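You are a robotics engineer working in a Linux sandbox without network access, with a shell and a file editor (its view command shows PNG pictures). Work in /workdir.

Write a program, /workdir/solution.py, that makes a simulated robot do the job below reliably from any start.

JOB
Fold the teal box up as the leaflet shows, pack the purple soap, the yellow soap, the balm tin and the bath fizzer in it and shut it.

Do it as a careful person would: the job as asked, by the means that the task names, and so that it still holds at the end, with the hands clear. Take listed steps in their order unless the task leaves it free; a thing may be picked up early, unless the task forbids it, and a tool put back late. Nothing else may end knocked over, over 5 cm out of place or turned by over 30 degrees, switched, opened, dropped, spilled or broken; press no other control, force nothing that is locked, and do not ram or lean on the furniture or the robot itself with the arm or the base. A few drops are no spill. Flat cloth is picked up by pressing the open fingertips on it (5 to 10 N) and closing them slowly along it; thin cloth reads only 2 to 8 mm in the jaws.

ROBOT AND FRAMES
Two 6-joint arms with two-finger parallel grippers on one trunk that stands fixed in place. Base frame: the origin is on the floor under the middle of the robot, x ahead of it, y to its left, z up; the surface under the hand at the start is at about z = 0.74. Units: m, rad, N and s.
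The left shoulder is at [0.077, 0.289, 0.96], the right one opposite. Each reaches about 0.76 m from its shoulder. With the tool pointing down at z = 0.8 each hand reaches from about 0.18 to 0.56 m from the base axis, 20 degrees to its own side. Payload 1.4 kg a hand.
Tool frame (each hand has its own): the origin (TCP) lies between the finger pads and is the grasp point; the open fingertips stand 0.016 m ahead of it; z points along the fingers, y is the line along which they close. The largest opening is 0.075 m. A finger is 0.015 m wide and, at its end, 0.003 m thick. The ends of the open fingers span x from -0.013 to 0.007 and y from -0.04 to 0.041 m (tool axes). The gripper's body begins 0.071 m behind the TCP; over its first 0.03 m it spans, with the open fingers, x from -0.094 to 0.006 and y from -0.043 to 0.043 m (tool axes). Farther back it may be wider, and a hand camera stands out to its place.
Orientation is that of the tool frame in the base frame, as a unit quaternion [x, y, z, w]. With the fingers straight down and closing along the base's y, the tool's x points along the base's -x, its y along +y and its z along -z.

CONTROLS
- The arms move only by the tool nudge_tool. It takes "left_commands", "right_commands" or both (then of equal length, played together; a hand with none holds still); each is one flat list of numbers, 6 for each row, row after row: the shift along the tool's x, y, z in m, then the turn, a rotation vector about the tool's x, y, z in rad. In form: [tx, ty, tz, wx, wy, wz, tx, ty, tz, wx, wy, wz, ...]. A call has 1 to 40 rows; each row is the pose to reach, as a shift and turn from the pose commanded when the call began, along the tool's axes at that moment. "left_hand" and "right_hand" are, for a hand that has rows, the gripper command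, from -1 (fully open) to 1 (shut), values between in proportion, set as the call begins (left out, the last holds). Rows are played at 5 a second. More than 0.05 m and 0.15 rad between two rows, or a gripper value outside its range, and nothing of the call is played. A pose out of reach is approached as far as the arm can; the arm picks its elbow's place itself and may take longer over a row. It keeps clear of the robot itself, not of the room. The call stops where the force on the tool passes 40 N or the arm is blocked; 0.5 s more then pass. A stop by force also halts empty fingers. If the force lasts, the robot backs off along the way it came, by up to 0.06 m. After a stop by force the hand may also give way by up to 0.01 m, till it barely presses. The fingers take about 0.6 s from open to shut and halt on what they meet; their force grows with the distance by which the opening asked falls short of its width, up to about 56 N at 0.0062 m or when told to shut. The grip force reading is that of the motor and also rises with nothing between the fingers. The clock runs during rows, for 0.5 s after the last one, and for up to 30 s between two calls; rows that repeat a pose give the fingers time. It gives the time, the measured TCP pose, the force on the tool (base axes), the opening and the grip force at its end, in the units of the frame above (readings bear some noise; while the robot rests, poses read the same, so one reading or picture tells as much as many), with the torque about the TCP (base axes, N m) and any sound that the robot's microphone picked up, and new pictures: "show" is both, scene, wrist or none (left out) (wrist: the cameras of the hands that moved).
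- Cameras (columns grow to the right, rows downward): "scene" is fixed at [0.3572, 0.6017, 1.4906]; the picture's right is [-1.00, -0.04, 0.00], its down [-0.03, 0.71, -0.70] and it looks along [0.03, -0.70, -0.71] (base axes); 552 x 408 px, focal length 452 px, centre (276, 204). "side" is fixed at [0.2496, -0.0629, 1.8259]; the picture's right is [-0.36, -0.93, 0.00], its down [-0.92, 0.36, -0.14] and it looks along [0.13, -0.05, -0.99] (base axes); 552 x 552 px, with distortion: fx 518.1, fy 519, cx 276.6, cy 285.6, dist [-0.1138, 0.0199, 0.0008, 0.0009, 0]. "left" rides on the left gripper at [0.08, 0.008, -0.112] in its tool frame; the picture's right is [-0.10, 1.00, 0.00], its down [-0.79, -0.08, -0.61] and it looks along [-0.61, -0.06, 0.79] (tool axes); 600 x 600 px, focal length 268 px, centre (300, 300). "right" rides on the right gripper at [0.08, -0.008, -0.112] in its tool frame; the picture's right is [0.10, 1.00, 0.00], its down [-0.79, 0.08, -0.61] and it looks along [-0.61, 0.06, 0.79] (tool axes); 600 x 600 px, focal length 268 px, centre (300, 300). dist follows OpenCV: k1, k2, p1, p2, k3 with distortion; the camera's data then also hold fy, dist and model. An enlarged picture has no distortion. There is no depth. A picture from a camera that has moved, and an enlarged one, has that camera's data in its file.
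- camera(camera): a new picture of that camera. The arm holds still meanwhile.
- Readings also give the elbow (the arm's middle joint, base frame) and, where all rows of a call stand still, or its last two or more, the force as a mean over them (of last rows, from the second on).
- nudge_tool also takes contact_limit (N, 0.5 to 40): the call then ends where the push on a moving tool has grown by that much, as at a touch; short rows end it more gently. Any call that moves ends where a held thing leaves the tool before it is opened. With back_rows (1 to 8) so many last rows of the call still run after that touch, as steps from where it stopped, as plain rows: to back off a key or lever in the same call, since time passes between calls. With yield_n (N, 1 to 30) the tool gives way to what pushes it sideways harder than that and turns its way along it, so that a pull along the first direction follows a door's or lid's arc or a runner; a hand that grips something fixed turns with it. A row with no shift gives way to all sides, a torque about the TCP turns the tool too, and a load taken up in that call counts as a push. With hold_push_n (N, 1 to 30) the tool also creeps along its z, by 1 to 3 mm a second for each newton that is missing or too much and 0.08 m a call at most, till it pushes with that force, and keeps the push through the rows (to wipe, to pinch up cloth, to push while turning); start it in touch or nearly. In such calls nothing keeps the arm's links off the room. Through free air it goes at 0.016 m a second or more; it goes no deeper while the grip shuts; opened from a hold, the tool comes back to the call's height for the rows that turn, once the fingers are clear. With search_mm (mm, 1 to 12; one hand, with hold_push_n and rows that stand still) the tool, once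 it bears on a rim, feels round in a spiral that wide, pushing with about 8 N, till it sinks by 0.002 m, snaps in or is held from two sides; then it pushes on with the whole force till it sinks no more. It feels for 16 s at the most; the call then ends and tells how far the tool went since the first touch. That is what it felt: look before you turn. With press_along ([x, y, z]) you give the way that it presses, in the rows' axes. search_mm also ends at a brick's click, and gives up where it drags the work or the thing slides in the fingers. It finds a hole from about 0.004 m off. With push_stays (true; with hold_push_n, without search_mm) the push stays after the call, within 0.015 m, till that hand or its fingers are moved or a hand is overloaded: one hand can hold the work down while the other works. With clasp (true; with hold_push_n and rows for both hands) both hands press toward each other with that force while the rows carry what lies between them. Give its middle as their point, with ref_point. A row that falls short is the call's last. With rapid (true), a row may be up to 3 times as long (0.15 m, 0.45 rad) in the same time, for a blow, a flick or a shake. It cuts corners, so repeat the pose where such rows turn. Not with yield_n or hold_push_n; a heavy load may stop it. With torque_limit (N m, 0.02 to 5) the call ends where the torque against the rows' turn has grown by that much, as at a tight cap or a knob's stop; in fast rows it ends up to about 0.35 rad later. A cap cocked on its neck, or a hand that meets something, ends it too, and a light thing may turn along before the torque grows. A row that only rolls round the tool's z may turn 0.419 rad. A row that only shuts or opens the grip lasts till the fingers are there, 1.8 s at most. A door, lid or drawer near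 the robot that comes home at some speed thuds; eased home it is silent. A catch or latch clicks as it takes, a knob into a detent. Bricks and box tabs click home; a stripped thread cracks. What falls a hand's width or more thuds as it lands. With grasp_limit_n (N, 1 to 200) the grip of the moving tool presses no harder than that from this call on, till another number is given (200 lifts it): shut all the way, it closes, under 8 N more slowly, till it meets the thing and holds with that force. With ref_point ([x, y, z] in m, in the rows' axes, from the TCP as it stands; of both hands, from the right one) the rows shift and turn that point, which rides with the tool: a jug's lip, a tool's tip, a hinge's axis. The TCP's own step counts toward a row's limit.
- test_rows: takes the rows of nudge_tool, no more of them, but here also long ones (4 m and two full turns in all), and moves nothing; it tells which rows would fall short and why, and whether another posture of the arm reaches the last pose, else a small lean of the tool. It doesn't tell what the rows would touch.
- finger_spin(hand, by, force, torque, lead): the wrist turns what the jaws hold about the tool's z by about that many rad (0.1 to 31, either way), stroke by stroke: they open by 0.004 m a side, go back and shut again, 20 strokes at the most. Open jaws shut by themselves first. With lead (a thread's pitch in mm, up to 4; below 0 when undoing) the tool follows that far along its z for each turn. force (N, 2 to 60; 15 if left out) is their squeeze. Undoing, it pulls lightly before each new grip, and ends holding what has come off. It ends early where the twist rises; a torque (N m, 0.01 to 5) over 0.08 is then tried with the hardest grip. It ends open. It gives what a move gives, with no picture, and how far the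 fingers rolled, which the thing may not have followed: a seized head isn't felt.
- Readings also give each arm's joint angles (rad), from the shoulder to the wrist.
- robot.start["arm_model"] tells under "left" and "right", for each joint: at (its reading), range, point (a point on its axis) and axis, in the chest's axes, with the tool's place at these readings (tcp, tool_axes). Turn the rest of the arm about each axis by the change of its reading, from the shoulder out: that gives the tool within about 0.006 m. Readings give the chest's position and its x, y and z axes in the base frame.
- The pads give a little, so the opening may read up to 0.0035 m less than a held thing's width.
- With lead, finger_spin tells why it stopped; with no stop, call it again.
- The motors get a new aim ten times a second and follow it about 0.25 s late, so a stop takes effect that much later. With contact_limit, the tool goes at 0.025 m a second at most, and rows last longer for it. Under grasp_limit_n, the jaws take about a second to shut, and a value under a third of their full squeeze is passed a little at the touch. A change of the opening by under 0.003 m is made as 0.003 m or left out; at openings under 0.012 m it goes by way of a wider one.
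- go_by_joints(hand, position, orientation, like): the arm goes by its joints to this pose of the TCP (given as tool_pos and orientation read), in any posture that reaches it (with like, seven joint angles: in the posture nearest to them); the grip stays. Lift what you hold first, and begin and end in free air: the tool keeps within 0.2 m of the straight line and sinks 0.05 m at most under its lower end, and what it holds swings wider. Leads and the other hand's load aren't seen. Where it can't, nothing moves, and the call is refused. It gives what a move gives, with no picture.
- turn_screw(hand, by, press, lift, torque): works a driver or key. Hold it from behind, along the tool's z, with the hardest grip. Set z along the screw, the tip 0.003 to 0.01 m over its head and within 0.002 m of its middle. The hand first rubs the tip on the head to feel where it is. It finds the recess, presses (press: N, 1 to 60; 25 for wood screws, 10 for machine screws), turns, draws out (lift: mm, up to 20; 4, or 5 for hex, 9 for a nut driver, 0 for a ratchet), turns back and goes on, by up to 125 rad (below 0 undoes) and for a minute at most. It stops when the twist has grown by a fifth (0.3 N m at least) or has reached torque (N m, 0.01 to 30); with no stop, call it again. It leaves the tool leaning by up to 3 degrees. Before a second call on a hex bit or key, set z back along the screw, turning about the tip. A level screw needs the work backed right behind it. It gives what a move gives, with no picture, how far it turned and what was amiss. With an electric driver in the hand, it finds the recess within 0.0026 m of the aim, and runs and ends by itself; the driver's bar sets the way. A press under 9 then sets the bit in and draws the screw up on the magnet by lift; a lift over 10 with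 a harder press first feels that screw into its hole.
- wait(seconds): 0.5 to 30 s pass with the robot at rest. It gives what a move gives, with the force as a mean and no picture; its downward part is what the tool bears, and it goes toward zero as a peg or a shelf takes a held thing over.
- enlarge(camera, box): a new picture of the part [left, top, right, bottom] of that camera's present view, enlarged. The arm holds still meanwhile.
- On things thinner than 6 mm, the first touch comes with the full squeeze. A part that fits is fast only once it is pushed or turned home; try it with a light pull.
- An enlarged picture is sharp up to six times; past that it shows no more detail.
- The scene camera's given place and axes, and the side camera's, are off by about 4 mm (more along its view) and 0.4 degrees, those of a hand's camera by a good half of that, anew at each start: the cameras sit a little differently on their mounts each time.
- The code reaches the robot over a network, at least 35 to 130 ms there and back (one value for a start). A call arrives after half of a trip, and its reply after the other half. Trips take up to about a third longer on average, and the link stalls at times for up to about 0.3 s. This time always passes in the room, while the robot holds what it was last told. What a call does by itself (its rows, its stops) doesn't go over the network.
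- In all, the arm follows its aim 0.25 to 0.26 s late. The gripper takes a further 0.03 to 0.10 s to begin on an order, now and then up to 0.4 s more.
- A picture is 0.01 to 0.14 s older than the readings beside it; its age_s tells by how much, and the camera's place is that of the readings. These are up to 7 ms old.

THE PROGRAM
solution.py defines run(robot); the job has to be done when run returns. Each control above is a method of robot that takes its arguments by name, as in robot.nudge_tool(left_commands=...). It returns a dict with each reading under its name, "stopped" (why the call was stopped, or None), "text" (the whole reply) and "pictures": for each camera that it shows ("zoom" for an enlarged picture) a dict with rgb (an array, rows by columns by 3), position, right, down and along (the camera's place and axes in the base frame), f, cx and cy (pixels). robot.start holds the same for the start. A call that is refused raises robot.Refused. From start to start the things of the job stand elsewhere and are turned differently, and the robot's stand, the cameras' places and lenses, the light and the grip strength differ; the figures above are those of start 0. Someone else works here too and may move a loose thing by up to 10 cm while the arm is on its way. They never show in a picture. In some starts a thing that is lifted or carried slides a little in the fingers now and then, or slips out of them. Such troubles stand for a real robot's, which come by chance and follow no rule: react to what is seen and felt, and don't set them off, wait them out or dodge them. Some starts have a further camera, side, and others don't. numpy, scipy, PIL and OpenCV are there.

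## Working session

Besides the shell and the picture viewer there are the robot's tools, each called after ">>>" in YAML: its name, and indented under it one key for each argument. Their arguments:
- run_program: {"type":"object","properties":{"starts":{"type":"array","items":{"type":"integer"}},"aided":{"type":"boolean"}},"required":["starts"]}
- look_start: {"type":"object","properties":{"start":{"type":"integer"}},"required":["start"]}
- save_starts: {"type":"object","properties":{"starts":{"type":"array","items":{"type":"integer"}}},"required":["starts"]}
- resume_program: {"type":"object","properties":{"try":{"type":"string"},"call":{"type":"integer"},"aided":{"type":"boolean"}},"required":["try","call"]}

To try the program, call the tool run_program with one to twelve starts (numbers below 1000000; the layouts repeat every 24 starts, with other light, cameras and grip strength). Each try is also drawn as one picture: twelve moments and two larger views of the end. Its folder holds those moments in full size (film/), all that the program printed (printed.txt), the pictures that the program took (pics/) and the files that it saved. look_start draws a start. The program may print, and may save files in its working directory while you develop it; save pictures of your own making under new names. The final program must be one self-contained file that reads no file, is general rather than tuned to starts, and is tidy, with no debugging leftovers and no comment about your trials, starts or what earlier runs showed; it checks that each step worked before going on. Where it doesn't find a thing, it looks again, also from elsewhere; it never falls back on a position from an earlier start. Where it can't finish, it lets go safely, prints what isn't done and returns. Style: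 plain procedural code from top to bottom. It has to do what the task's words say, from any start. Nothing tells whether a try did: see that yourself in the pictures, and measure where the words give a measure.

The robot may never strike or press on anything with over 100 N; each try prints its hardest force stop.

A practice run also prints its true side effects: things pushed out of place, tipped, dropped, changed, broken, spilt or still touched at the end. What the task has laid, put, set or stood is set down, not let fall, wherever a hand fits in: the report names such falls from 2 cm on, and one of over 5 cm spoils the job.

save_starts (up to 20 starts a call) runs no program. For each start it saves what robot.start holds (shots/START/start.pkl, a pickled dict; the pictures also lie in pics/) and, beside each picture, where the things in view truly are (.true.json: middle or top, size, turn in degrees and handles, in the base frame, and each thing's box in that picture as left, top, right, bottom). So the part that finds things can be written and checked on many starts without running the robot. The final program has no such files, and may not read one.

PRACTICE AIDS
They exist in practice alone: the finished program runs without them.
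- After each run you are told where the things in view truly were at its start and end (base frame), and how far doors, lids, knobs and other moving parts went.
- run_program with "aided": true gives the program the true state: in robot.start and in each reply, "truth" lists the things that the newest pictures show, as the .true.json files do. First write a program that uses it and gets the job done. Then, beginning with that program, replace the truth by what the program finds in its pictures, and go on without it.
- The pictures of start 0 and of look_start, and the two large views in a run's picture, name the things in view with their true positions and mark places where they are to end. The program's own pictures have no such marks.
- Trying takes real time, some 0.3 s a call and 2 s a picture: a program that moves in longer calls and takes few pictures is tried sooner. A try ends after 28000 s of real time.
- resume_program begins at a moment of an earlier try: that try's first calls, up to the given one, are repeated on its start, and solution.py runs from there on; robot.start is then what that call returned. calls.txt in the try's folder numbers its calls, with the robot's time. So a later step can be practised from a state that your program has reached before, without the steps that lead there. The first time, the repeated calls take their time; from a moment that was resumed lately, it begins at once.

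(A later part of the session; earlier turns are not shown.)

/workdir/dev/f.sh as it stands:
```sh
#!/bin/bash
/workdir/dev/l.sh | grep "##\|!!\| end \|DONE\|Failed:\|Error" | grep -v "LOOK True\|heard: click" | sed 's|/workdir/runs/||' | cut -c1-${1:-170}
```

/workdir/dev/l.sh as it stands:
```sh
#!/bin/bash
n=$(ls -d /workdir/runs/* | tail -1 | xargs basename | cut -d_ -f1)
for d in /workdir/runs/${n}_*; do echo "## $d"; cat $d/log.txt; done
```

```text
truly, at the start (base frame, m): teal box middle [0.306, -0.084, 0.741], turned -82.0 degrees; purple soap middle [0.371, 0.194, 0.751], turned -121.0 degrees; teal box inside top [0.307, -0.084, 0.743], turned -82.0 degrees; yellow soap middle [0.324, -0.295, 0.751], turned 60.0 degrees; balm tin middle [0.416, 0.28, 0.75], turned 32.0 degrees; bath fizzer middle [0.266, -0.441, 0.752], turned 140.0 degrees; teal box left side middle [0.289, 0.028, 0.741], turned to 0.0 degrees (shut 90.0, open 0.0); teal box left back ear middle [0.386, 0.042, 0.741], turned to 0.0 degrees (shut 90.0, open 0.0); teal box right side middle [0.322, -0.196, 0.741], turned to 0.0 degrees (shut 90.0, open 0.0); teal box right back ear middle [0.419, -0.182, 0.741], turned to 0.0 degrees (shut 90.0, open 0.0); teal box left front ear middle [0.19, 0.013, 0.741], turned to -0.0 degrees (shut 90.0, open 0.0); teal box left lid wing middle [0.482, 0.046, 0.741], turned to 0.0 degrees (shut 90.0, open 0.0); teal box right front ear middle [0.223, -0.211, 0.741], turned to -0.0 degrees (shut 90.0, open 0.0); teal box back wall middle [0.403, -0.07, 0.741], turned to -0.0 degrees (shut 90.0, open 0.0); teal box right lid wing middle [0.513, -0.158, 0.741], turned to 0.0 degrees (shut 90.0, open 0.0); teal box front wall middle [0.208, -0.099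, 0.741], turned to -0.0 degrees (shut 90.0, open 0.0)
truly, at the end (base frame, m): teal box middle [0.372, -0.074, 0.741], turned -1.0 degrees; purple soap middle [0.409, -0.035, 0.754], turned 179.0 degrees; teal box inside top [0.372, -0.072, 0.743], turned -1.0 degrees; balm tin middle [0.333, -0.038, 0.753], turned 37.0 degrees; bath fizzer middle [0.408, -0.093, 0.755], turned -171.0 degrees; teal box wall top middle [0.371, -0.148, 0.785], turned to 89.4 degrees (shut 90.0, open 0.0); teal box left front ear middle [0.306, -0.146, 0.763], turned to 89.5 degrees (shut 90.0, open 0.0); teal box left lid wing middle [0.287, -0.068, 0.768], turned to 98.8 degrees (shut 90.0, open 0.0); teal box lid middle [0.372, -0.067, 0.784], turned to 93.3 degrees (shut 90.0, open 0.0); teal box lid flap middle [0.371, -0.139, 0.766], turned to 86.1 degrees (shut 90.0, open 0.0); teal box left side middle [0.28, -0.073, 0.763], turned to 89.3 degrees (shut 90.0, open 0.0); teal box inner wall middle [0.371, -0.144, 0.763], turned to 89.6 degrees (shut 90.0, open 0.0); teal box front wall middle [0.37, -0.151, 0.763], turned to 89.3 degrees (shut 90.0, open 0.0); teal box left back ear middle [0.306, 0.0, 0.763], turned to 89.3 degrees (shut 90.0, open 0.0); teal box right front ear middle [0.435, -0.149, 0.763], turned to 89.5 degrees (shut 90.0, open 0.0); teal box back wall middle [0.373, 0.004, 0.763], turned to 87.1 degrees (shut 90.0, open 0.0)
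truly, parts that move: teal box left side turns from 90 (shut) to 0 (open) degrees: 0 at the start, 0 to 136.8 on the way, 89.3 at the end; teal box left back ear turns from 90 (shut) to 0 (open) degrees: 0 at the start, -4.9 to 148.2 on the way, 89.3 at the end; teal box right side turns from 90 (shut) to 0 (open) degrees: 0 at the start, 0 to 135.9 on the way, 89.3 at the end; teal box right back ear turns from 90 (shut) to 0 (open) degrees: 0 at the start, -3.1 to 150.9 on the way, 89.4 at the end; teal box left front ear turns from 90 (shut) to 0 (open) degrees: -0 at the start, -5 to 148.6 on the way, 89.5 at the end; teal box left lid wing turns from 90 (shut) to 0 (open) degrees: 0 at the start, 0 to 168.9 on the way, 98.8 at the end; teal box right front ear turns from 90 (shut) to 0 (open) degrees: -0 at the start, -3.2 to 155.2 on the way, 89.5 at the end; teal box back wall turns from 90 (shut) to 0 (open) degrees: -0 at the start, -1 to 90.6 on the way, 87.1 at the end

start 40: the program ran to its end; ended at 947 s after 665 calls; force stops 0; side effects: none; picture: runs/140_start40/film.png
truly, at the start (base frame, m): teal box middle [0.45, -0.14, 0.741], turned -100.0 degrees; purple soap middle [0.57, 0.192, 0.751], turned 80.0 degrees; teal box inside top [0.452, -0.14, 0.743], turned -100.0 degrees; yellow soap middle [0.459, -0.355, 0.751], turned -158.0 degrees; balm tin middle [0.474, 0.092, 0.75], turned -99.0 degrees; bath fizzer middle [0.45, -0.506, 0.752], turned 76.0 degrees; teal box right front ear middle [0.331, -0.233, 0.741], turned to -0.0 degrees (shut 90.0, open 0.0); teal box right side middle [0.43, -0.251, 0.741], turned to 0.0 degrees (shut 90.0, open 0.0)
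truly, at the end (base frame, m): teal box middle [0.375, -0.073, 0.741], turned -2.0 degrees; purple soap middle [0.414, -0.038, 0.754], turned 177.0 degrees; teal box inside top [0.375, -0.071, 0.743], turned -2.0 degrees; yellow soap middle [0.408, -0.095, 0.754], turned 178.0 degrees; balm tin middle [0.336, -0.039, 0.753], turned -56.0 degrees; bath fizzer middle [0.331, -0.094, 0.755], turned 173.0 degrees; teal box wall top middle [0.372, -0.146, 0.784], turned to 91.2 degrees (shut 90.0, open 0.0); teal box left front ear middle [0.307, -0.144, 0.763], turned to 89.5 degrees (shut 90.0, open 0.0); teal box left lid wing middle [0.291, -0.066, 0.767], turned to 101.2 degrees (shut 90.0, open 0.0); teal box lid middle [0.375, -0.067, 0.783], turned to 92.6 degrees (shut 90.0, open 0.0); teal box lid flap middle [0.372, -0.138, 0.765], turned to 87.2 degrees (shut 90.0, open 0.0); teal box left side middle [0.283, -0.069, 0.763], turned to 89.2 degrees (shut 90.0, open 0.0); teal box inner wall middle [0.372, -0.142, 0.763], turned to 87.8 degrees (shut 90.0, open 0.0); teal box front wall middle [0.371, -0.15, 0.763], turned to 89.3 degrees (shut 90.0, open 0.0); teal box left back ear middle [0.31, 0.003, 0.763], turned to 89.4 degrees (shut 90.0, open 0.0); teal box right front ear middle [0.436, -0.149, 0.763], turned to 89.5 degrees (shut 90.0, open 0.0)
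truly, parts that move: teal box right front ear turns from 90 (shut) to 0 (open) degrees: -0 at the start, -2.5 to 155.6 on the way, 89.5 at the end; teal box right side turns from 90 (shut) to 0 (open) degrees: 0 at the start, 0 to 135.6 on the way, 89.2 at the end; teal box inner wall turns from 90 (shut) to 0 (open) degrees: 0 at the start, 0 to 109.3 on the way, 87.8 at the end; teal box wall top turns from 90 (shut) to 0 (open) degrees: -0 at the start, -0 to 100 on the way, 91.2 at the end; teal box front wall turns from 90 (shut) to 0 (open) degrees: -0 at the start, -0 to 90 on the way, 89.3 at the end; teal box left front ear turns from 90 (shut) to 0 (open) degrees: -0 at the start, -4.6 to 146.8 on the way, 89.5 at the end; teal box left side turns from 90 (shut) to 0 (open) degrees: 0 at the start, -0.1 to 136.6 on the way, 89.2 at the end; teal box back wall turns from 90 (shut) to 0 (open) degrees: -0 at the start, -1.1 to 90.7 on the way, 88.3 at the end

start 41: the program ran to its end; ended at 948 s after 664 calls; force stops 0; side effects: none; picture: runs/140_start41/film.png
truly, at the start (base frame, m): teal box middle [0.331, -0.127, 0.741], turned -67.0 degrees; purple soap middle [0.245, 0.113, 0.751], turned -143.0 degrees; teal box inside top [0.333, -0.127, 0.743], turned -67.0 degrees; yellow soap middle [0.316, -0.412, 0.751], turned -83.0 degrees; balm tin middle [0.395, 0.201, 0.75], turned -34.0 degrees; bath fizzer middle [0.465, -0.37, 0.752], turned -128.0 degrees; teal box left side middle [0.287, -0.023, 0.741], turned to 0.0 degrees (shut 90.0, open 0.0); teal box left back ear middle [0.377, 0.015, 0.741], turned to 0.0 degrees (shut 90.0, open 0.0); teal box left front ear middle [0.195, -0.062, 0.741], turned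 to -0.0 degrees (shut 90.0, open 0.0); teal box right front ear middle [0.283, -0.27, 0.741], turned to -0.0 degrees (shut 90.0, open 0.0); teal box back wall middle [0.422, -0.089, 0.741], turned to -0.0 degrees (shut 90.0, open 0.0); teal box front wall middle [0.241, -0.166, 0.741], turned to -0.0 degrees (shut 90.0, open 0.0); teal box right side middle [0.375, -0.231, 0.741], turned to 0.0 degrees (shut 90.0, open 0.0); teal box wall top middle [0.218, -0.175, 0.741], turned to -0.0 degrees (shut 90.0, open 0.0); teal box left lid wing middle [0.47, 0.043, 0.741], turned to 0.0 degrees (shut 90.0, open 0.0); teal box inner wall middle [0.195, -0.185, 0.741], turned to -0.0 degrees (shut 90.0, open 0.0)
truly, at the end (base frame, m): teal box middle [0.378, -0.066, 0.741], turned 0.0 degrees; purple soap middle [0.338, -0.034, 0.754], turned 179.0 degrees; teal box inside top [0.378, -0.065, 0.743], turned 0.0 degrees; yellow soap middle [0.337, -0.088, 0.754], turned 0.0 degrees; balm tin middle [0.415, -0.034, 0.753], turned -25.0 degrees; bath fizzer middle [0.413, -0.092, 0.755], turned -52.0 degrees; teal box wall top middle [0.377, -0.14, 0.784], turned to 90.8 degrees (shut 90.0, open 0.0); teal box left front ear middle [0.313, -0.14, 0.763], turned to 89.5 degrees (shut 90.0, open 0.0); teal box left lid wing middle [0.293, -0.062, 0.767], turned to 97.9 degrees (shut 90.0, open 0.0); teal box lid middle [0.378, -0.06, 0.783], turned to 93.0 degrees (shut 90.0, open 0.0); teal box lid flap middle [0.377, -0.132, 0.764], turned to 86.8 degrees (shut 90.0, open 0.0); teal box left side middle [0.286, -0.066, 0.763], turned to 89.2 degrees (shut 90.0, open 0.0); teal box inner wall middle [0.377, -0.136, 0.763], turned to 88.3 degrees (shut 90.0, open 0.0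); teal box front wall middle [0.377, -0.143, 0.763], turned to 89.3 degrees (shut 90.0, open 0.0); teal box left back ear middle [0.311, 0.007, 0.763], turned to 89.4 degrees (shut 90.0, open 0.0); teal box back wall middle [0.378, 0.011, 0.763], turned to 88.2 degrees (shut 90.0, open 0.0)
truly, parts that move: teal box left side turns from 90 (shut) to 0 (open) degrees: 0 at the start, 0 to 135.6 on the way, 89.2 at the end; teal box left back ear turns from 90 (shut) to 0 (open) degrees: 0 at the start, -2.4 to 148.3 on the way, 89.4 at the end; teal box left front ear turns from 90 (shut) to 0 (open) degrees: -0 at the start, -2.5 to 148.3 on the way, 89.5 at the end; teal box right front ear turns from 90 (shut) to 0 (open) degrees: -0 at the start, -2.4 to 156.5 on the way, 89.5 at the end; teal box back wall turns from 90 (shut) to 0 (open) degrees: -0 at the start, -1.1 to 90.7 on the way, 88.2 at the end; teal box front wall turns from 90 (shut) to 0 (open) degrees: -0 at the start, -0 to 89.9 on the way, 89.3 at the end; teal box right side turns from 90 (shut) to 0 (open) degrees: 0 at the start, 0 to 135.5 on the way, 89.2 at the end; teal box wall top turns from 90 (shut) to 0 (open) degrees: -0 at the start, -0 to 99.1 on the way, 90.8 at the end

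start 42: the program ran to its end; ended at 984 s after 680 calls; force stops 0; side effects: none; picture: runs/140_start42/film.png
truly, at the start (base frame, m): teal box middle [0.351, 0.087, 0.741], turned -81.0 degrees; purple soap middle [0.411, 0.443, 0.751], turned -5.0 degrees; teal box inside top [0.352, 0.087, 0.743], turned -81.0 degrees; yellow soap middle [0.31, -0.097, 0.751], turned -9.0 degrees; balm tin middle [0.385, 0.37, 0.75], turned 179.0 degrees; bath fizzer middle [0.446, -0.19, 0.752], turned 85.0 degrees; teal box right front ear middle [0.27, -0.041, 0.741], turned to -0.0 degrees (shut 90.0, open 0.0); teal box front wall middle [0.254, 0.071, 0.741], turned to -0.0 degrees (shut 90.0, open 0.0); teal box wall top middle [0.229, 0.067, 0.741], turned to -0.0 degrees (shut 90.0, open 0.0); teal box inner wall middle [0.205, 0.063, 0.741], turned to 0.0 degrees (shut 90.0, open 0.0); teal box right side middle [0.369, -0.025, 0.741], turned to 0.0 degrees (shut 90.0, open 0.0); teal box left front ear middle [0.233, 0.182, 0.741], turned to -0.0 degrees (shut 90.0, open 0.0); teal box right back ear middle [0.465, -0.008, 0.741], turned to 0.0 degrees (shut 90.0, open 0.0); teal box back wall middle [0.448, 0.103, 0.741], turned to -0.0 degrees (shut 90.0, open 0.0); teal box left side middle [0.332, 0.198, 0.741], turned to 0.0 degrees (shut 90.0, open 0.0); teal box left back ear middle [0.428, 0.214, 0.741], turned to 0.0 degrees (shut 90.0, open 0.0)
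truly, at the end (base frame, m): teal box middle [0.374, -0.098, 0.741], turned -2.0 degrees; purple soap middle [0.415, -0.058, 0.754], turned -2.0 degrees; teal box inside top [0.374, -0.096, 0.743], turned -2.0 degrees; yellow soap middle [0.406, -0.116, 0.754], turned -1.0 degrees; balm tin middle [0.336, -0.06, 0.753], turned 146.0 degrees; bath fizzer middle [0.335, -0.117, 0.755], turned 19.0 degrees; teal box wall top middle [0.371, -0.171, 0.784], turned to 91.8 degrees (shut 90.0, open 0.0); teal box left lid wing middle [0.29, -0.091, 0.768], turned to 100.3 degrees (shut 90.0, open 0.0); teal box left front ear middle [0.307, -0.169, 0.763], turned to 89.5 degrees (shut 90.0, open 0.0); teal box lid middle [0.374, -0.091, 0.784], turned to 93.3 degrees (shut 90.0, open 0.0); teal box left side middle [0.282, -0.095, 0.763], turned to 89.5 degrees (shut 90.0, open 0.0); teal box lid flap middle [0.372, -0.163, 0.766], turned to 86.2 degrees (shut 90.0, open 0.0); teal box inner wall middle [0.372, -0.167, 0.763], turned to 87.3 degrees (shut 90.0, open 0.0); teal box front wall middle [0.371, -0.175, 0.763], turned to 89.3 degrees (shut 90.0, open 0.0); teal box left back ear middle [0.309, -0.022, 0.763], turned to 89.3 degrees (shut 90.0, open 0.0); teal box back wall middle [0.376, -0.02, 0.763], turned to 87.1 degrees (shut 90.0, open 0.0)
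truly, parts that move: teal box right front ear turns from 90 (shut) to 0 (open) degrees: -0 at the start, -5.8 to 150.1 on the way, 89.5 at the end; teal box front wall turns from 90 (shut) to 0 (open) degrees: -0 at the start, -0 to 91.9 on the way, 89.3 at the end; teal box wall top turns from 90 (shut) to 0 (open) degrees: -0 at the start, -0.5 to 97.7 on the way, 91.8 at the end; teal box inner wall turns from 90 (shut) to 0 (open) degrees: 0 at the start, -2 to 109 on the way, 87.3 at the end; teal box right side turns from 90 (shut) to 0 (open) degrees: 0 at the start, 0 to 137.2 on the way, 89.5 at the end; teal box left front ear turns from 90 (shut) to 0 (open) degrees: -0 at the start, -2.2 to 151.8 on the way, 89.5 at the end; teal box right back ear turns from 90 (shut) to 0 (open) degrees: 0 at the start, -5.8 to 153.2 on the way, 89.3 at the end; teal box back wall turns from 90 (shut) to 0 (open) degrees: -0 at the start, -1 to 90.7 on the way, 87.1 at the end

start 43: the program ran to its end; ended at 873 s after 627 calls; force stops 0; side effects: none; picture: runs/140_start43/film.png
truly, at the start (base frame, m): teal box middle [0.441, 0.034, 0.741], turned -71.0 degrees; purple soap middle [0.308, 0.28, 0.751], turned -89.0 degrees; teal box inside top [0.442, 0.035, 0.743], turned -71.0 degrees; yellow soap middle [0.349, -0.216, 0.751], turned 142.0 degrees; balm tin middle [0.487, 0.28, 0.75], turned 23.0 degrees; bath fizzer middle [0.456, -0.193, 0.752], turned 118.0 degrees; teal box left side middle [0.404, 0.141, 0.741], turned to 0.0 degrees (shut 90.0, open 0.0); teal box left front ear middle [0.309, 0.109, 0.741], turned to -0.0 degrees (shut 90.0, open 0.0); teal box inner wall middle [0.301, -0.014, 0.741], turned to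 0.0 degrees (shut 90.0, open 0.0); teal box wall top middle [0.324, -0.006, 0.741], turned to -0.0 degrees (shut 90.0, open 0.0); teal box left back ear middle [0.497, 0.173, 0.741], turned to 0.0 degrees (shut 90.0, open 0.0); teal box front wall middle [0.348, 0.002, 0.741], turned to -0.0 degrees (shut 90.0, open 0.0); teal box right front ear middle [0.383, -0.105, 0.741], turned to -0.0 degrees (shut 90.0, open 0.0); teal box back wall middle [0.534, 0.066, 0.741], turned to -0.0 degrees (shut 90.0, open 0.0); teal box right side middle [0.478, -0.073, 0.741], turned to 0.0 degrees (shut 90.0, open 0.0); teal box left lid wing middle [0.591, 0.195, 0.741], turned to 0.0 degrees (shut 90.0, open 0.0)
truly, at the end (base frame, m): teal box middle [0.376, -0.077, 0.741], turned 1.0 degrees; purple soap middle [0.339, -0.046, 0.754], turned 0.0 degrees; teal box inside top [0.376, -0.076, 0.743], turned 1.0 degrees; yellow soap middle [0.337, -0.099, 0.754], turned -179.0 degrees; balm tin middle [0.414, -0.042, 0.753], turned 27.0 degrees; bath fizzer middle [0.412, -0.1, 0.755], turned 41.0 degrees; teal box wall top middle [0.377, -0.151, 0.784], turned to 94.1 degrees (shut 90.0, open 0.0); teal box left front ear middle [0.313, -0.152, 0.763], turned to 89.5 degrees (shut 90.0, open 0.0); teal box left lid wing middle [0.291, -0.074, 0.767], turned to 98.7 degrees (shut 90.0, open 0.0); teal box lid middle [0.376, -0.07, 0.783], turned to 93.8 degrees (shut 90.0, open 0.0); teal box left side middle [0.284, -0.079, 0.763], turned to 89.6 degrees (shut 90.0, open 0.0); teal box lid flap middle [0.377, -0.143, 0.765], turned to 85.7 degrees (shut 90.0, open 0.0); teal box inner wall middle [0.377, -0.147, 0.763], turned to 84.9 degrees (shut 90.0, open 0.0); teal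 box front wall middle [0.377, -0.154, 0.763], turned to 89.3 degrees (shut 90.0, open 0.0); teal box left back ear middle [0.308, -0.005, 0.763], turned to 89.3 degrees (shut 90.0, open 0.0); teal box right front ear middle [0.442, -0.15, 0.763], turned to 89.5 degrees (shut 90.0, open 0.0)
truly, parts that move: teal box left side turns from 90 (shut) to 0 (open) degrees: 0 at the start, 0 to 135.9 on the way, 89.6 at the end; teal box left front ear turns from 90 (shut) to 0 (open) degrees: -0 at the start, -3.3 to 149 on the way, 89.5 at the end; teal box inner wall turns from 90 (shut) to 0 (open) degrees: 0 at the start, 0 to 108.9 on the way, 84.9 at the end; teal box wall top turns from 90 (shut) to 0 (open) degrees: -0 at the start, -0 to 99.5 on the way, 94.1 at the end; teal box left back ear turns from 90 (shut) to 0 (open) degrees: 0 at the start, -3.2 to 143.4 on the way, 89.3 at the end; teal box front wall turns from 90 (shut) to 0 (open) degrees: -0 at the start, -0 to 91.4 on the way, 89.3 at the end; teal box right front ear turns from 90 (shut) to 0 (open) degrees: -0 at the start, -3 to 152.7 on the way, 89.5 at the end; teal box back wall turns from 90 (shut) to 0 (open) degrees: -0 at the start, -1.1 to 90.7 on the way, 87.2 at the end

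start 44: the program ran to its end; ended at 973 s after 691 calls; force stops 0; side effects: none; picture: runs/140_start44/film.png
truly, at the start (base frame, m): teal box middle [0.357, -0.078, 0.741], turned -95.0 degrees; purple soap middle [0.263, 0.134, 0.751], turned 87.0 degrees; teal box inside top [0.359, -0.078, 0.743], turned -95.0 degrees; yellow soap middle [0.457, -0.253, 0.751], turned -81.0 degrees; balm tin middle [0.486, 0.136, 0.75], turned -172.0 degrees; bath fizzer middle [0.549, -0.286, 0.752], turned -144.0 degrees; teal box left front ear middle [0.266, 0.044, 0.741], turned to -0.0 degrees (shut 90.0, open 0.0); teal box left side middle [0.366, 0.035, 0.741], turned to 0.0 degrees (shut 90.0, open 0.0); teal box front wall middle [0.259, -0.069, 0.741], turned to -0.0 degrees (shut 90.0, open 0.0); teal box wall top middle [0.234, -0.067, 0.741], turned to -0.0 degrees (shut 90.0, open 0.0); teal box inner wall middle [0.21, -0.065, 0.741], turned to 0.0 degrees (shut 90.0, open 0.0); teal box left back ear middle [0.464, 0.027, 0.741], turned to 0.0 degrees (shut 90.0, open 0.0); teal box back wall middle [0.455, -0.086, 0.741], turned to -0.0 degrees (shut 90.0, open 0.0); teal box right front ear middle [0.247, -0.182, 0.741], turned to -0.0 degrees (shut 90.0, open 0.0); teal box right side middle [0.347, -0.19, 0.741], turned to 0.0 degrees (shut 90.0, open 0.0); teal box left lid wing middle [0.559, 0.009, 0.741], turned to 0.0 degrees (shut 90.0, open 0.0)
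truly, at the end (base frame, m): teal box middle [0.378, -0.074, 0.741], turned 0.0 degrees; purple soap middle [0.341, -0.037, 0.754], turned 179.0 degrees; teal box inside top [0.378, -0.072, 0.743], turned 0.0 degrees; yellow soap middle [0.414, -0.092, 0.754], turned 0.0 degrees; balm tin middle [0.419, -0.033, 0.753], turned -167.0 degrees; bath fizzer middle [0.339, -0.091, 0.755], turned -37.0 degrees; teal box wall top middle [0.378, -0.148, 0.785], turned to 90.6 degrees (shut 90.0, open 0.0); teal box left front ear middle [0.314, -0.147, 0.763], turned to 89.5 degrees (shut 90.0, open 0.0); teal box left lid wing middle [0.293, -0.07, 0.767], turned to 94.7 degrees (shut 90.0, open 0.0); teal box lid middle [0.378, -0.067, 0.784], turned to 93.6 degrees (shut 90.0, open 0.0); teal box left side middle [0.287, -0.074, 0.763], turned to 89.4 degrees (shut 90.0, open 0.0); teal box lid flap middle [0.378, -0.139, 0.765], turned to 85.9 degrees (shut 90.0, open 0.0); teal box inner wall middle [0.378, -0.144, 0.763], turned to 88.4 degrees (shut 90.0, open 0.0); teal box front wall middle [0.378, -0.151, 0.763], turned to 89.3 degrees (shut 90.0, open 0.0); teal box left back ear middle [0.311, -0.001, 0.763], turned to 89.3 degrees (shut 90.0, open 0.0); teal box right front ear middle [0.443, -0.148, 0.763], turned to 89.5 degrees (shut 90.0, open 0.0)
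truly, parts that move: teal box left front ear turns from 90 (shut) to 0 (open) degrees: -0 at the start, -3.2 to 147.9 on the way, 89.5 at the end; teal box left side turns from 90 (shut) to 0 (open) degrees: 0 at the start, 0 to 135.9 on the way, 89.4 at the end; teal box front wall turns from 90 (shut) to 0 (open) degrees: -0 at the start, -0 to 89.9 on the way, 89.3 at the end; teal box wall top turns from 90 (shut) to 0 (open) degrees: -0 at the start, -0 to 99.6 on the way, 90.6 at the end; teal box inner wall turns from 90 (shut) to 0 (open) degrees: 0 at the start, 0 to 108.9 on the way, 88.4 at the end; teal box left back ear turns from 90 (shut) to 0 (open) degrees: 0 at the start, -3.1 to 148.7 on the way, 89.3 at the end; teal box back wall turns from 90 (shut) to 0 (open) degrees: -0 at the start, -1.1 to 90.6 on the way, 87.2 at the end; teal box right front ear turns from 90 (shut) to 0 (open) degrees: -0 at the start, -4.1 to 156.1 on the way, 89.5 at the end

start 45: the program ran to its end; ended at 964 s after 679 calls; force stops 0; side effects: none; picture: runs/140_start45/film.png
truly, at the start (base frame, m): teal box middle [0.323, 0.097, 0.741], turned -52.0 degrees; purple soap middle [0.249, 0.316, 0.751], turned 91.0 degrees; teal box inside top [0.325, 0.098, 0.743], turned -52.0 degrees; yellow soap middle [0.478, -0.157, 0.751], turned -135.0 degrees; balm tin middle [0.454, 0.442, 0.75], turned -12.0 degrees; bath fizzer middle [0.372, -0.169, 0.752], turned -153.0 degrees; teal box left back ear middle [0.33, 0.246, 0.741], turned to 0.0 degrees (shut 90.0, open 0.0); teal box left side middle [0.253, 0.186, 0.741], turned to 0.0 degrees (shut 90.0, open 0.0); teal box left lid wing middle [0.412, 0.298, 0.741], turned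 to 0.0 degrees (shut 90.0, open 0.0); teal box back wall middle [0.4, 0.158, 0.741], turned to -0.0 degrees (shut 90.0, open 0.0); teal box lid middle [0.474, 0.215, 0.741], turned to 0.0 degrees (shut 90.0, open 0.0); teal box left front ear middle [0.175, 0.124, 0.741], turned to -0.0 degrees (shut 90.0, open 0.0); teal box front wall middle [0.246, 0.036, 0.741], turned to -0.0 degrees (shut 90.0, open 0.0); teal box lid flap middle [0.543, 0.27, 0.741], turned to 0.0 degrees (shut 90.0, open 0.0); teal box right back ear middle [0.47, 0.068, 0.741], turned to 0.0 degrees (shut 90.0, open 0.0); teal box wall top middle [0.226, 0.021, 0.741], turned to -0.0 degrees (shut 90.0, open 0.0)
truly, at the end (base frame, m): teal box middle [0.372, -0.085, 0.741], turned -2.0 degrees; purple soap middle [0.333, -0.05, 0.754], turned -3.0 degrees; teal box inside top [0.372, -0.083, 0.743], turned -2.0 degrees; yellow soap middle [0.405, -0.104, 0.754], turned 178.0 degrees; balm tin middle [0.407, -0.05, 0.753], turned -36.0 degrees; bath fizzer middle [0.328, -0.104, 0.755], turned -172.0 degrees; teal box wall top middle [0.369, -0.159, 0.784], turned to 90.8 degrees (shut 90.0, open 0.0); teal box lid middle [0.372, -0.078, 0.783], turned to 94.0 degrees (shut 90.0, open 0.0); teal box left lid wing middle [0.288, -0.077, 0.767], turned to 99.5 degrees (shut 90.0, open 0.0); teal box left side middle [0.28, -0.081, 0.763], turned to 89.5 degrees (shut 90.0, open 0.0); teal box lid flap middle [0.369, -0.15, 0.764], turned to 85.5 degrees (shut 90.0, open 0.0); teal box inner wall middle [0.369, -0.155, 0.763], turned to 88.2 degrees (shut 90.0, open 0.0); teal box front wall middle [0.369, -0.162, 0.763], turned to 89.3 degrees (shut 90.0, open 0.0); teal box right front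 ear middle [0.433, -0.161, 0.763], turned to 89.5 degrees (shut 90.0, open 0.0); teal box left back ear middle [0.307, -0.009, 0.763], turned to 89.3 degrees (shut 90.0, open 0.0); teal box back wall middle [0.375, -0.008, 0.763], turned to 87.2 degrees (shut 90.0, open 0.0)
truly, parts that move: teal box left back ear turns from 90 (shut) to 0 (open) degrees: 0 at the start, -6.6 to 145.7 on the way, 89.3 at the end; teal box left side turns from 90 (shut) to 0 (open) degrees: 0 at the start, 0 to 137.5 on the way, 89.5 at the end; teal box left lid wing turns from 90 (shut) to 0 (open) degrees: 0 at the start, 0 to 169.4 on the way, 99.5 at the end; teal box back wall turns from 90 (shut) to 0 (open) degrees: -0 at the start, -1.2 to 90.6 on the way, 87.2 at the end; teal box lid turns from 90 (shut) to 0 (open) degrees: 0 at the start, -1 to 94 on the way, 94 at the end; teal box left front ear turns from 90 (shut) to 0 (open) degrees: -0 at the start, -6.6 to 148.5 on the way, 89.5 at the end; teal box front wall turns from 90 (shut) to 0 (open) degrees: -0 at the start, -0 to 91.4 on the way, 89.3 at the end; teal box lid flap turns from 90 (shut) to 0 (open) degrees: 0 at the start, 0 to 122.5 on the way, 85.5 at the end

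start 46: the program ran to its end; ended at 1069 s after 752 calls; force stops 0; side effects: none; picture: runs/140_start46/film.png
truly, at the start (base frame, m): teal box middle [0.493, -0.039, 0.741], turned 95.0 degrees; purple soap middle [0.308, 0.168, 0.751], turned -86.0 degrees; teal box inside top [0.491, -0.04, 0.743], turned 95.0 degrees; yellow soap middle [0.3, -0.373, 0.751], turned 18.0 degrees; balm tin middle [0.232, 0.152, 0.75], turned -123.0 degrees; bath fizzer middle [0.563, -0.273, 0.752], turned 70.0 degrees; teal box left lid wing middle [0.309, -0.159, 0.741], turned to 0.0 degrees (shut 90.0, open 0.0); teal box left back ear middle [0.406, -0.16, 0.741], turned to 0.0 degrees (shut 90.0, open 0.0); teal box right lid wing middle [0.291, 0.047, 0.741], turned to 0.0 degrees (shut 90.0, open 0.0); teal box lid middle [0.303, -0.056, 0.741], turned to 0.0 degrees (shut 90.0, open 0.0); teal box right back ear middle [0.386, 0.065, 0.741], turned to 0.0 degrees (shut 90.0, open 0.0); teal box back wall middle [0.395, -0.048, 0.741], turned to -0.0 degrees (shut 90.0, open 0.0); teal box left side middle [0.503, -0.152, 0.741], turned to 0.0 degrees (shut 90.0, open 0.0); teal box lid flap middle [0.214, -0.064, 0.741], turned to 0.0 degrees (shut 90.0, open 0.0); teal box right side middle [0.483, 0.073, 0.741], turned to 0.0 degrees (shut 90.0, open 0.0); teal box left front ear middle [0.603, -0.143, 0.741], turned to -0.0 degrees (shut 90.0, open 0.0)
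truly, at the end (base frame, m): teal box middle [0.385, -0.069, 0.741], turned 1.0 degrees; teal box inside top [0.385, -0.067, 0.743], turned 1.0 degrees; yellow soap middle [0.345, -0.088, 0.754], turned 1.0 degrees; balm tin middle [0.423, -0.031, 0.753], turned -137.0 degrees; bath fizzer middle [0.42, -0.087, 0.755], turned 165.0 degrees; teal box wall top middle [0.386, -0.142, 0.784], turned to 91.1 degrees (shut 90.0, open 0.0); teal box left front ear middle [0.321, -0.143, 0.763], turned to 89.5 degrees (shut 90.0, open 0.0); teal box left lid wing middle [0.301, -0.066, 0.767], turned to 100.4 degrees (shut 90.0, open 0.0); teal box lid middle [0.385, -0.062, 0.783], turned to 93.9 degrees (shut 90.0, open 0.0); teal box left side middle [0.293, -0.071, 0.763], turned to 89.4 degrees (shut 90.0, open 0.0); teal box lid flap middle [0.386, -0.134, 0.764], turned to 85.6 degrees (shut 90.0, open 0.0); teal box inner wall middle [0.386, -0.139, 0.763], turned to 88.0 degrees (shut 90.0, open 0.0); teal box front wall middle [0.386, -0.146, 0.763], turned to 89.3 degrees (shut 90.0, open 0.0); teal box left back ear middle [0.316, 0.003, 0.763], turned to 89.3 degrees (shut 90.0, open 0.0); teal box right front ear middle [0.451, -0.141, 0.763], turned to 89.5 degrees (shut 90.0, open 0.0); teal box back wall middle [0.383, 0.009, 0.763], turned to 87.2 degrees (shut 90.0, open 0.0)
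truly, parts that move: teal box left lid wing turns from 90 (shut) to 0 (open) degrees: 0 at the start, 0 to 171 on the way, 100.4 at the end; teal box left back ear turns from 90 (shut) to 0 (open) degrees: 0 at the start, -3 to 147.2 on the way, 89.3 at the end; teal box right lid wing turns from 90 (shut) to 0 (open) degrees: 0 at the start, 0 to 172 on the way, 101.2 at the end; teal box lid turns from 90 (shut) to 0 (open) degrees: 0 at the start, -0.5 to 93.9 on the way, 93.9 at the end; teal box right back ear turns from 90 (shut) to 0 (open) degrees: 0 at the start, -3 to 154.3 on the way, 89.3 at the end; teal box back wall turns from 90 (shut) to 0 (open) degrees: -0 at the start, -1.1 to 90.7 on the way, 87.2 at the end; teal box left side turns from 90 (shut) to 0 (open) degrees: 0 at the start, 0 to 135.8 on the way, 89.4 at the end; teal box lid flap turns from 90 (shut) to 0 (open) degrees: 0 at the start, 0 to 120.5 on the way, 85.6 at the end

start 47: the program ran to its end; ended at 399 s after 286 calls; force stops 0; side effects: none; picture: runs/140_start47/film.png
truly, at the start (base frame, m): teal box middle [0.401, 0.146, 0.741], turned -91.0 degrees; purple soap middle [0.282, 0.376, 0.751], turned 52.0 degrees; teal box inside top [0.402, 0.146, 0.743], turned -91.0 degrees; yellow soap middle [0.435, -0.123, 0.751], turned 0.0 degrees; balm tin middle [0.382, 0.371, 0.75], turned -11.0 degrees; bath fizzer middle [0.299, -0.161, 0.752], turned -36.0 degrees; teal box right front ear middle [0.299, 0.035, 0.741], turned to -0.0 degrees (shut 90.0, open 0.0); teal box right side middle [0.399, 0.033, 0.741], turned to 0.0 degrees (shut 90.0, open 0.0); teal box left front ear middle [0.302, 0.261, 0.741], turned to -0.0 degrees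 (shut 90.0, open 0.0); teal box wall top middle [0.278, 0.148, 0.741], turned to -0.0 degrees (shut 90.0, open 0.0); teal box front wall middle [0.302, 0.148, 0.741], turned to -0.0 degrees (shut 90.0, open 0.0); teal box inner wall middle [0.253, 0.148, 0.741], turned to 0.0 degrees (shut 90.0, open 0.0); teal box left side middle [0.402, 0.26, 0.741], turned to 0.0 degrees (shut 90.0, open 0.0); teal box right back ear middle [0.497, 0.032, 0.741], turned to 0.0 degrees (shut 90.0, open 0.0); teal box left back ear middle [0.5, 0.258, 0.741], turned to 0.0 degrees (shut 90.0, open 0.0); teal box back wall middle [0.499, 0.145, 0.741], turned to -0.0 degrees (shut 90.0, open 0.0)
truly, at the end (base frame, m): teal box middle [0.382, 0.112, 0.742], turned -84.0 degrees; purple soap middle [0.332, 0.442, 0.751], turned 29.0 degrees; teal box inside top [0.383, 0.112, 0.743], turned -84.0 degrees; yellow soap middle [0.36, -0.458, 0.751], turned -27.0 degrees; balm tin middle [0.425, 0.442, 0.75], turned 20.0 degrees; bath fizzer middle [0.363, -0.359, 0.752], turned -64.0 degrees; teal box left side middle [0.372, 0.209, 0.762], turned to 72.8 degrees (shut 90.0, open 0.0); teal box left back ear middle [0.448, 0.193, 0.769], turned to 86.7 degrees (shut 90.0, open 0.0); teal box left front ear middle [0.299, 0.176, 0.77], turned to 84.7 degrees (shut 90.0, open 0.0); teal box back wall middle [0.479, 0.121, 0.742], turned to -0.0 degrees (shut 90.0, open 0.0); teal box front wall middle [0.284, 0.102, 0.742], turned to 0.0 degrees (shut 90.0, open 0.0); teal box wall top middle [0.259, 0.099, 0.742], turned to -0.0 degrees (shut 90.0, open 0.0); teal box right side middle [0.391, 0.017, 0.763], turned to 79.8 degrees (shut 90.0, open 0.0); teal box left lid wing middle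 [0.564, 0.234, 0.742], turned to 0.0 degrees (shut 90.0, open 0.0); teal box inner wall middle [0.235, 0.097, 0.742], turned to -0.0 degrees (shut 90.0, open 0.0); teal box right back ear middle [0.488, 0.027, 0.763], turned to 1.4 degrees (shut 90.0, open 0.0)
truly, parts that move: teal box right front ear turns from 90 (shut) to 0 (open) degrees: -0 at the start, -1.7 to 0.1 on the way, -0.3 at the end; teal box right side turns from 90 (shut) to 0 (open) degrees: 0 at the start, 0 to 135.1 on the way, 79.8 at the end; teal box left front ear turns from 90 (shut) to 0 (open) degrees: -0 at the start, -5.6 to 147.3 on the way, 84.7 at the end; teal box wall top turns from 90 (shut) to 0 (open) degrees: -0 at the start, -0 to -0 on the way, -0 at the end; teal box front wall turns from 90 (shut) to 0 (open) degrees: -0 at the start, -0 to 0.2 on the way, 0 at the end; teal box inner wall turns from 90 (shut) to 0 (open) degrees: 0 at the start, 0 to 0 on the way, -0 at the end; teal box left side turns from 90 (shut) to 0 (open) degrees: 0 at the start, 0 to 137 on the way, 72.8 at the end; teal box right back ear turns from 90 (shut) to 0 (open) degrees: 0 at the start, -1.6 to 1.5 on the way, 1.4 at the end
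```

```bash
cd /workdir; dev/f.sh
```

```text
## 140_start36
138 !!FAILED crease_side ['left'] the card is not between the fingers
152 !!FAILED crease_side ['left'] the card is not between the fingers
166 !!FAILED crease_side ['left'] the card is not between the fingers
180 !!FAILED crease_side ['left'] the card is not between the fingers
194 !!FAILED crease_side ['left'] the card is not between the fingers
207 !!FAILED crease_side ['left'] the card is not between the fingers
    clear_table(); fold_tray(); pack_things(); shut_lid(); ALL('end'); LOG('DONE')
<run_path>.Failed: the card is not between the fingers
## 140_start37
60 !!STOP 50 stopped in row 10 (right hand): the held thing left the tool; the commanded pose is now the measured one []
63 !!FAILED park ['yellow soap'] a move was cut short
76 !!FAILED park ['yellow soap'] the yellow soap is not where it was seen
134 !!FAILED park ['balm tin'] the balm tin is not where it was seen
756 !!FAILED fold_flap ['left wing'] the left wing does not come up
979 end bw=88.5 fw=89.3 iw=89.0 lbe=89.4 lfe=89.5 ls=89.2 lw=101.1 lid=92.7 rfe=89.5 tuck=87.2 wt=90.1 [[0.373, -0.081, 0.741], -1.0, 0]
979 DONE
## 140_start38
976 end bw=87.2 fw=89.3 iw=90.0 lbe=89.3 lfe=89.5 ls=89.2 lw=98.9 lid=93.6 rfe=89.5 rw=100.8 tuck=86.0 wt=89.1 [[0.366, -0.077, 0.741], -1.0, 0]
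976 DONE
## 140_start39
901 end bw=87.1 fw=89.3 iw=89.6 lbe=89.3 lfe=89.5 ls=89.3 lw=98.8 lid=93.3 rfe=89.5 tuck=86.1 wt=89.4 [[0.372, -0.074, 0.741], -1.0, 0]
901 DONE
## 140_start40
79 !!FAILED park ['purple soap'] the purple soap is not where it was seen
665 !!FAILED fold_flap ['right wing'] the right wing does not go over
946 end fw=89.3 iw=87.8 lbe=89.4 lfe=89.5 ls=89.2 lw=101.2 lid=92.6 rfe=89.5 tuck=87.2 wt=91.2 [[0.375, -0.073, 0.741], -2.0, 0]
946 DONE
## 140_start41
672 !!FAILED fold_flap ['right wing'] the right wing does not stay in
947 end bw=88.2 fw=89.3 iw=88.3 lbe=89.4 lfe=89.5 ls=89.2 lw=97.9 lid=93.0 tuck=86.8 wt=90.8 [[0.378, -0.066, 0.741], 0.0, 0]
947 DONE
## 140_start42
37 !!STOP 34 stopped in row 10 (left hand): the held thing left the tool; the commanded pose is now the measured one []
40 !!FAILED park ['balm tin'] a move was cut short
51 !!FAILED park ['balm tin'] the balm tin is not where it was seen
982 end bw=87.1 fw=89.3 iw=87.3 lbe=89.3 lfe=89.5 ls=89.5 lw=100.3 lid=93.3 tuck=86.2 wt=91.8 [[0.374, -0.098, 0.741], -2.0, 0]
982 DONE
## 140_start43
872 end fw=89.3 iw=84.9 lbe=89.3 lfe=89.5 ls=89.6 lw=98.7 lid=93.8 rfe=89.5 tuck=85.7 wt=94.1 [[0.376, -0.077, 0.741], 1.0, 0]
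872 DONE
## 140_start44
33 !!FAILED park ['bath fizzer'] the bath fizzer is not where it was seen
747 !!FAILED fold_flap ['left wing'] the left wing does not stay in
972 end fw=89.3 iw=88.4 lbe=89.3 lfe=89.5 ls=89.4 lw=94.7 lid=93.6 rfe=89.5 tuck=85.9 wt=90.6 [[0.378, -0.074, 0.741], 0.0, 0]
972 DONE
## 140_start45
511 !!FAILED pack ['purple soap'] the purple soap is not where it was seen
734 !!FAILED fold_flap ['left wing'] the left wing does not stay in
963 end bw=87.2 fw=89.3 iw=88.2 lbe=89.3 ls=89.5 lw=99.5 lid=94.0 rfe=89.5 tuck=85.5 wt=90.8 [[0.372, -0.085, 0.741], -2.0, 0]
963 DONE
## 140_start46
115 !!STOP 88 stopped in row 8 (left hand): the held thing left the tool; the commanded pose is now the measured one []
118 !!FAILED park ['balm tin'] a move was cut short
131 !!FAILED park ['balm tin'] the balm tin is not where it was seen
141 !!FAILED park ['balm tin'] the balm tin is not where it was seen
149 !!FAILED park ['balm tin'] the balm tin is not where it was seen
1068 end bw=87.2 fw=89.3 iw=88.0 lbe=89.3 lfe=89.5 ls=89.4 lw=100.4 lid=93.9 rfe=89.5 tuck=85.6 wt=91.1 [[0.385, -0.069, 0.741], 1.0, 0]
1068 DONE
## 140_start47
286 !!STOP 215 stopped in row 3 (right hand): the arm was blocked; the commanded pose is now the measured one []
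286 !! the right forearm leant on something, up to 20 N
288 !!FAILED fold_ears ['right'] a move was cut short
303 !! the right forearm leant on something, up to 5 N
344 !!FAILED fold_ears ['right'] the right ears do not stay in
358 !!FAILED fold_ears ['right'] the card is not between the fingers
372 !!FAILED fold_ears ['right'] the card is not between the fingers
385 !!FAILED fold_ears ['right'] the card is not between the fingers
399 !!FAILED fold_ears ['right'] the card is not between the fingers
    clear_table(); fold_tray(); pack_things(); shut_lid(); ALL('end'); LOG('DONE')
<run_path>.Failed: the card is not between the fingers
```

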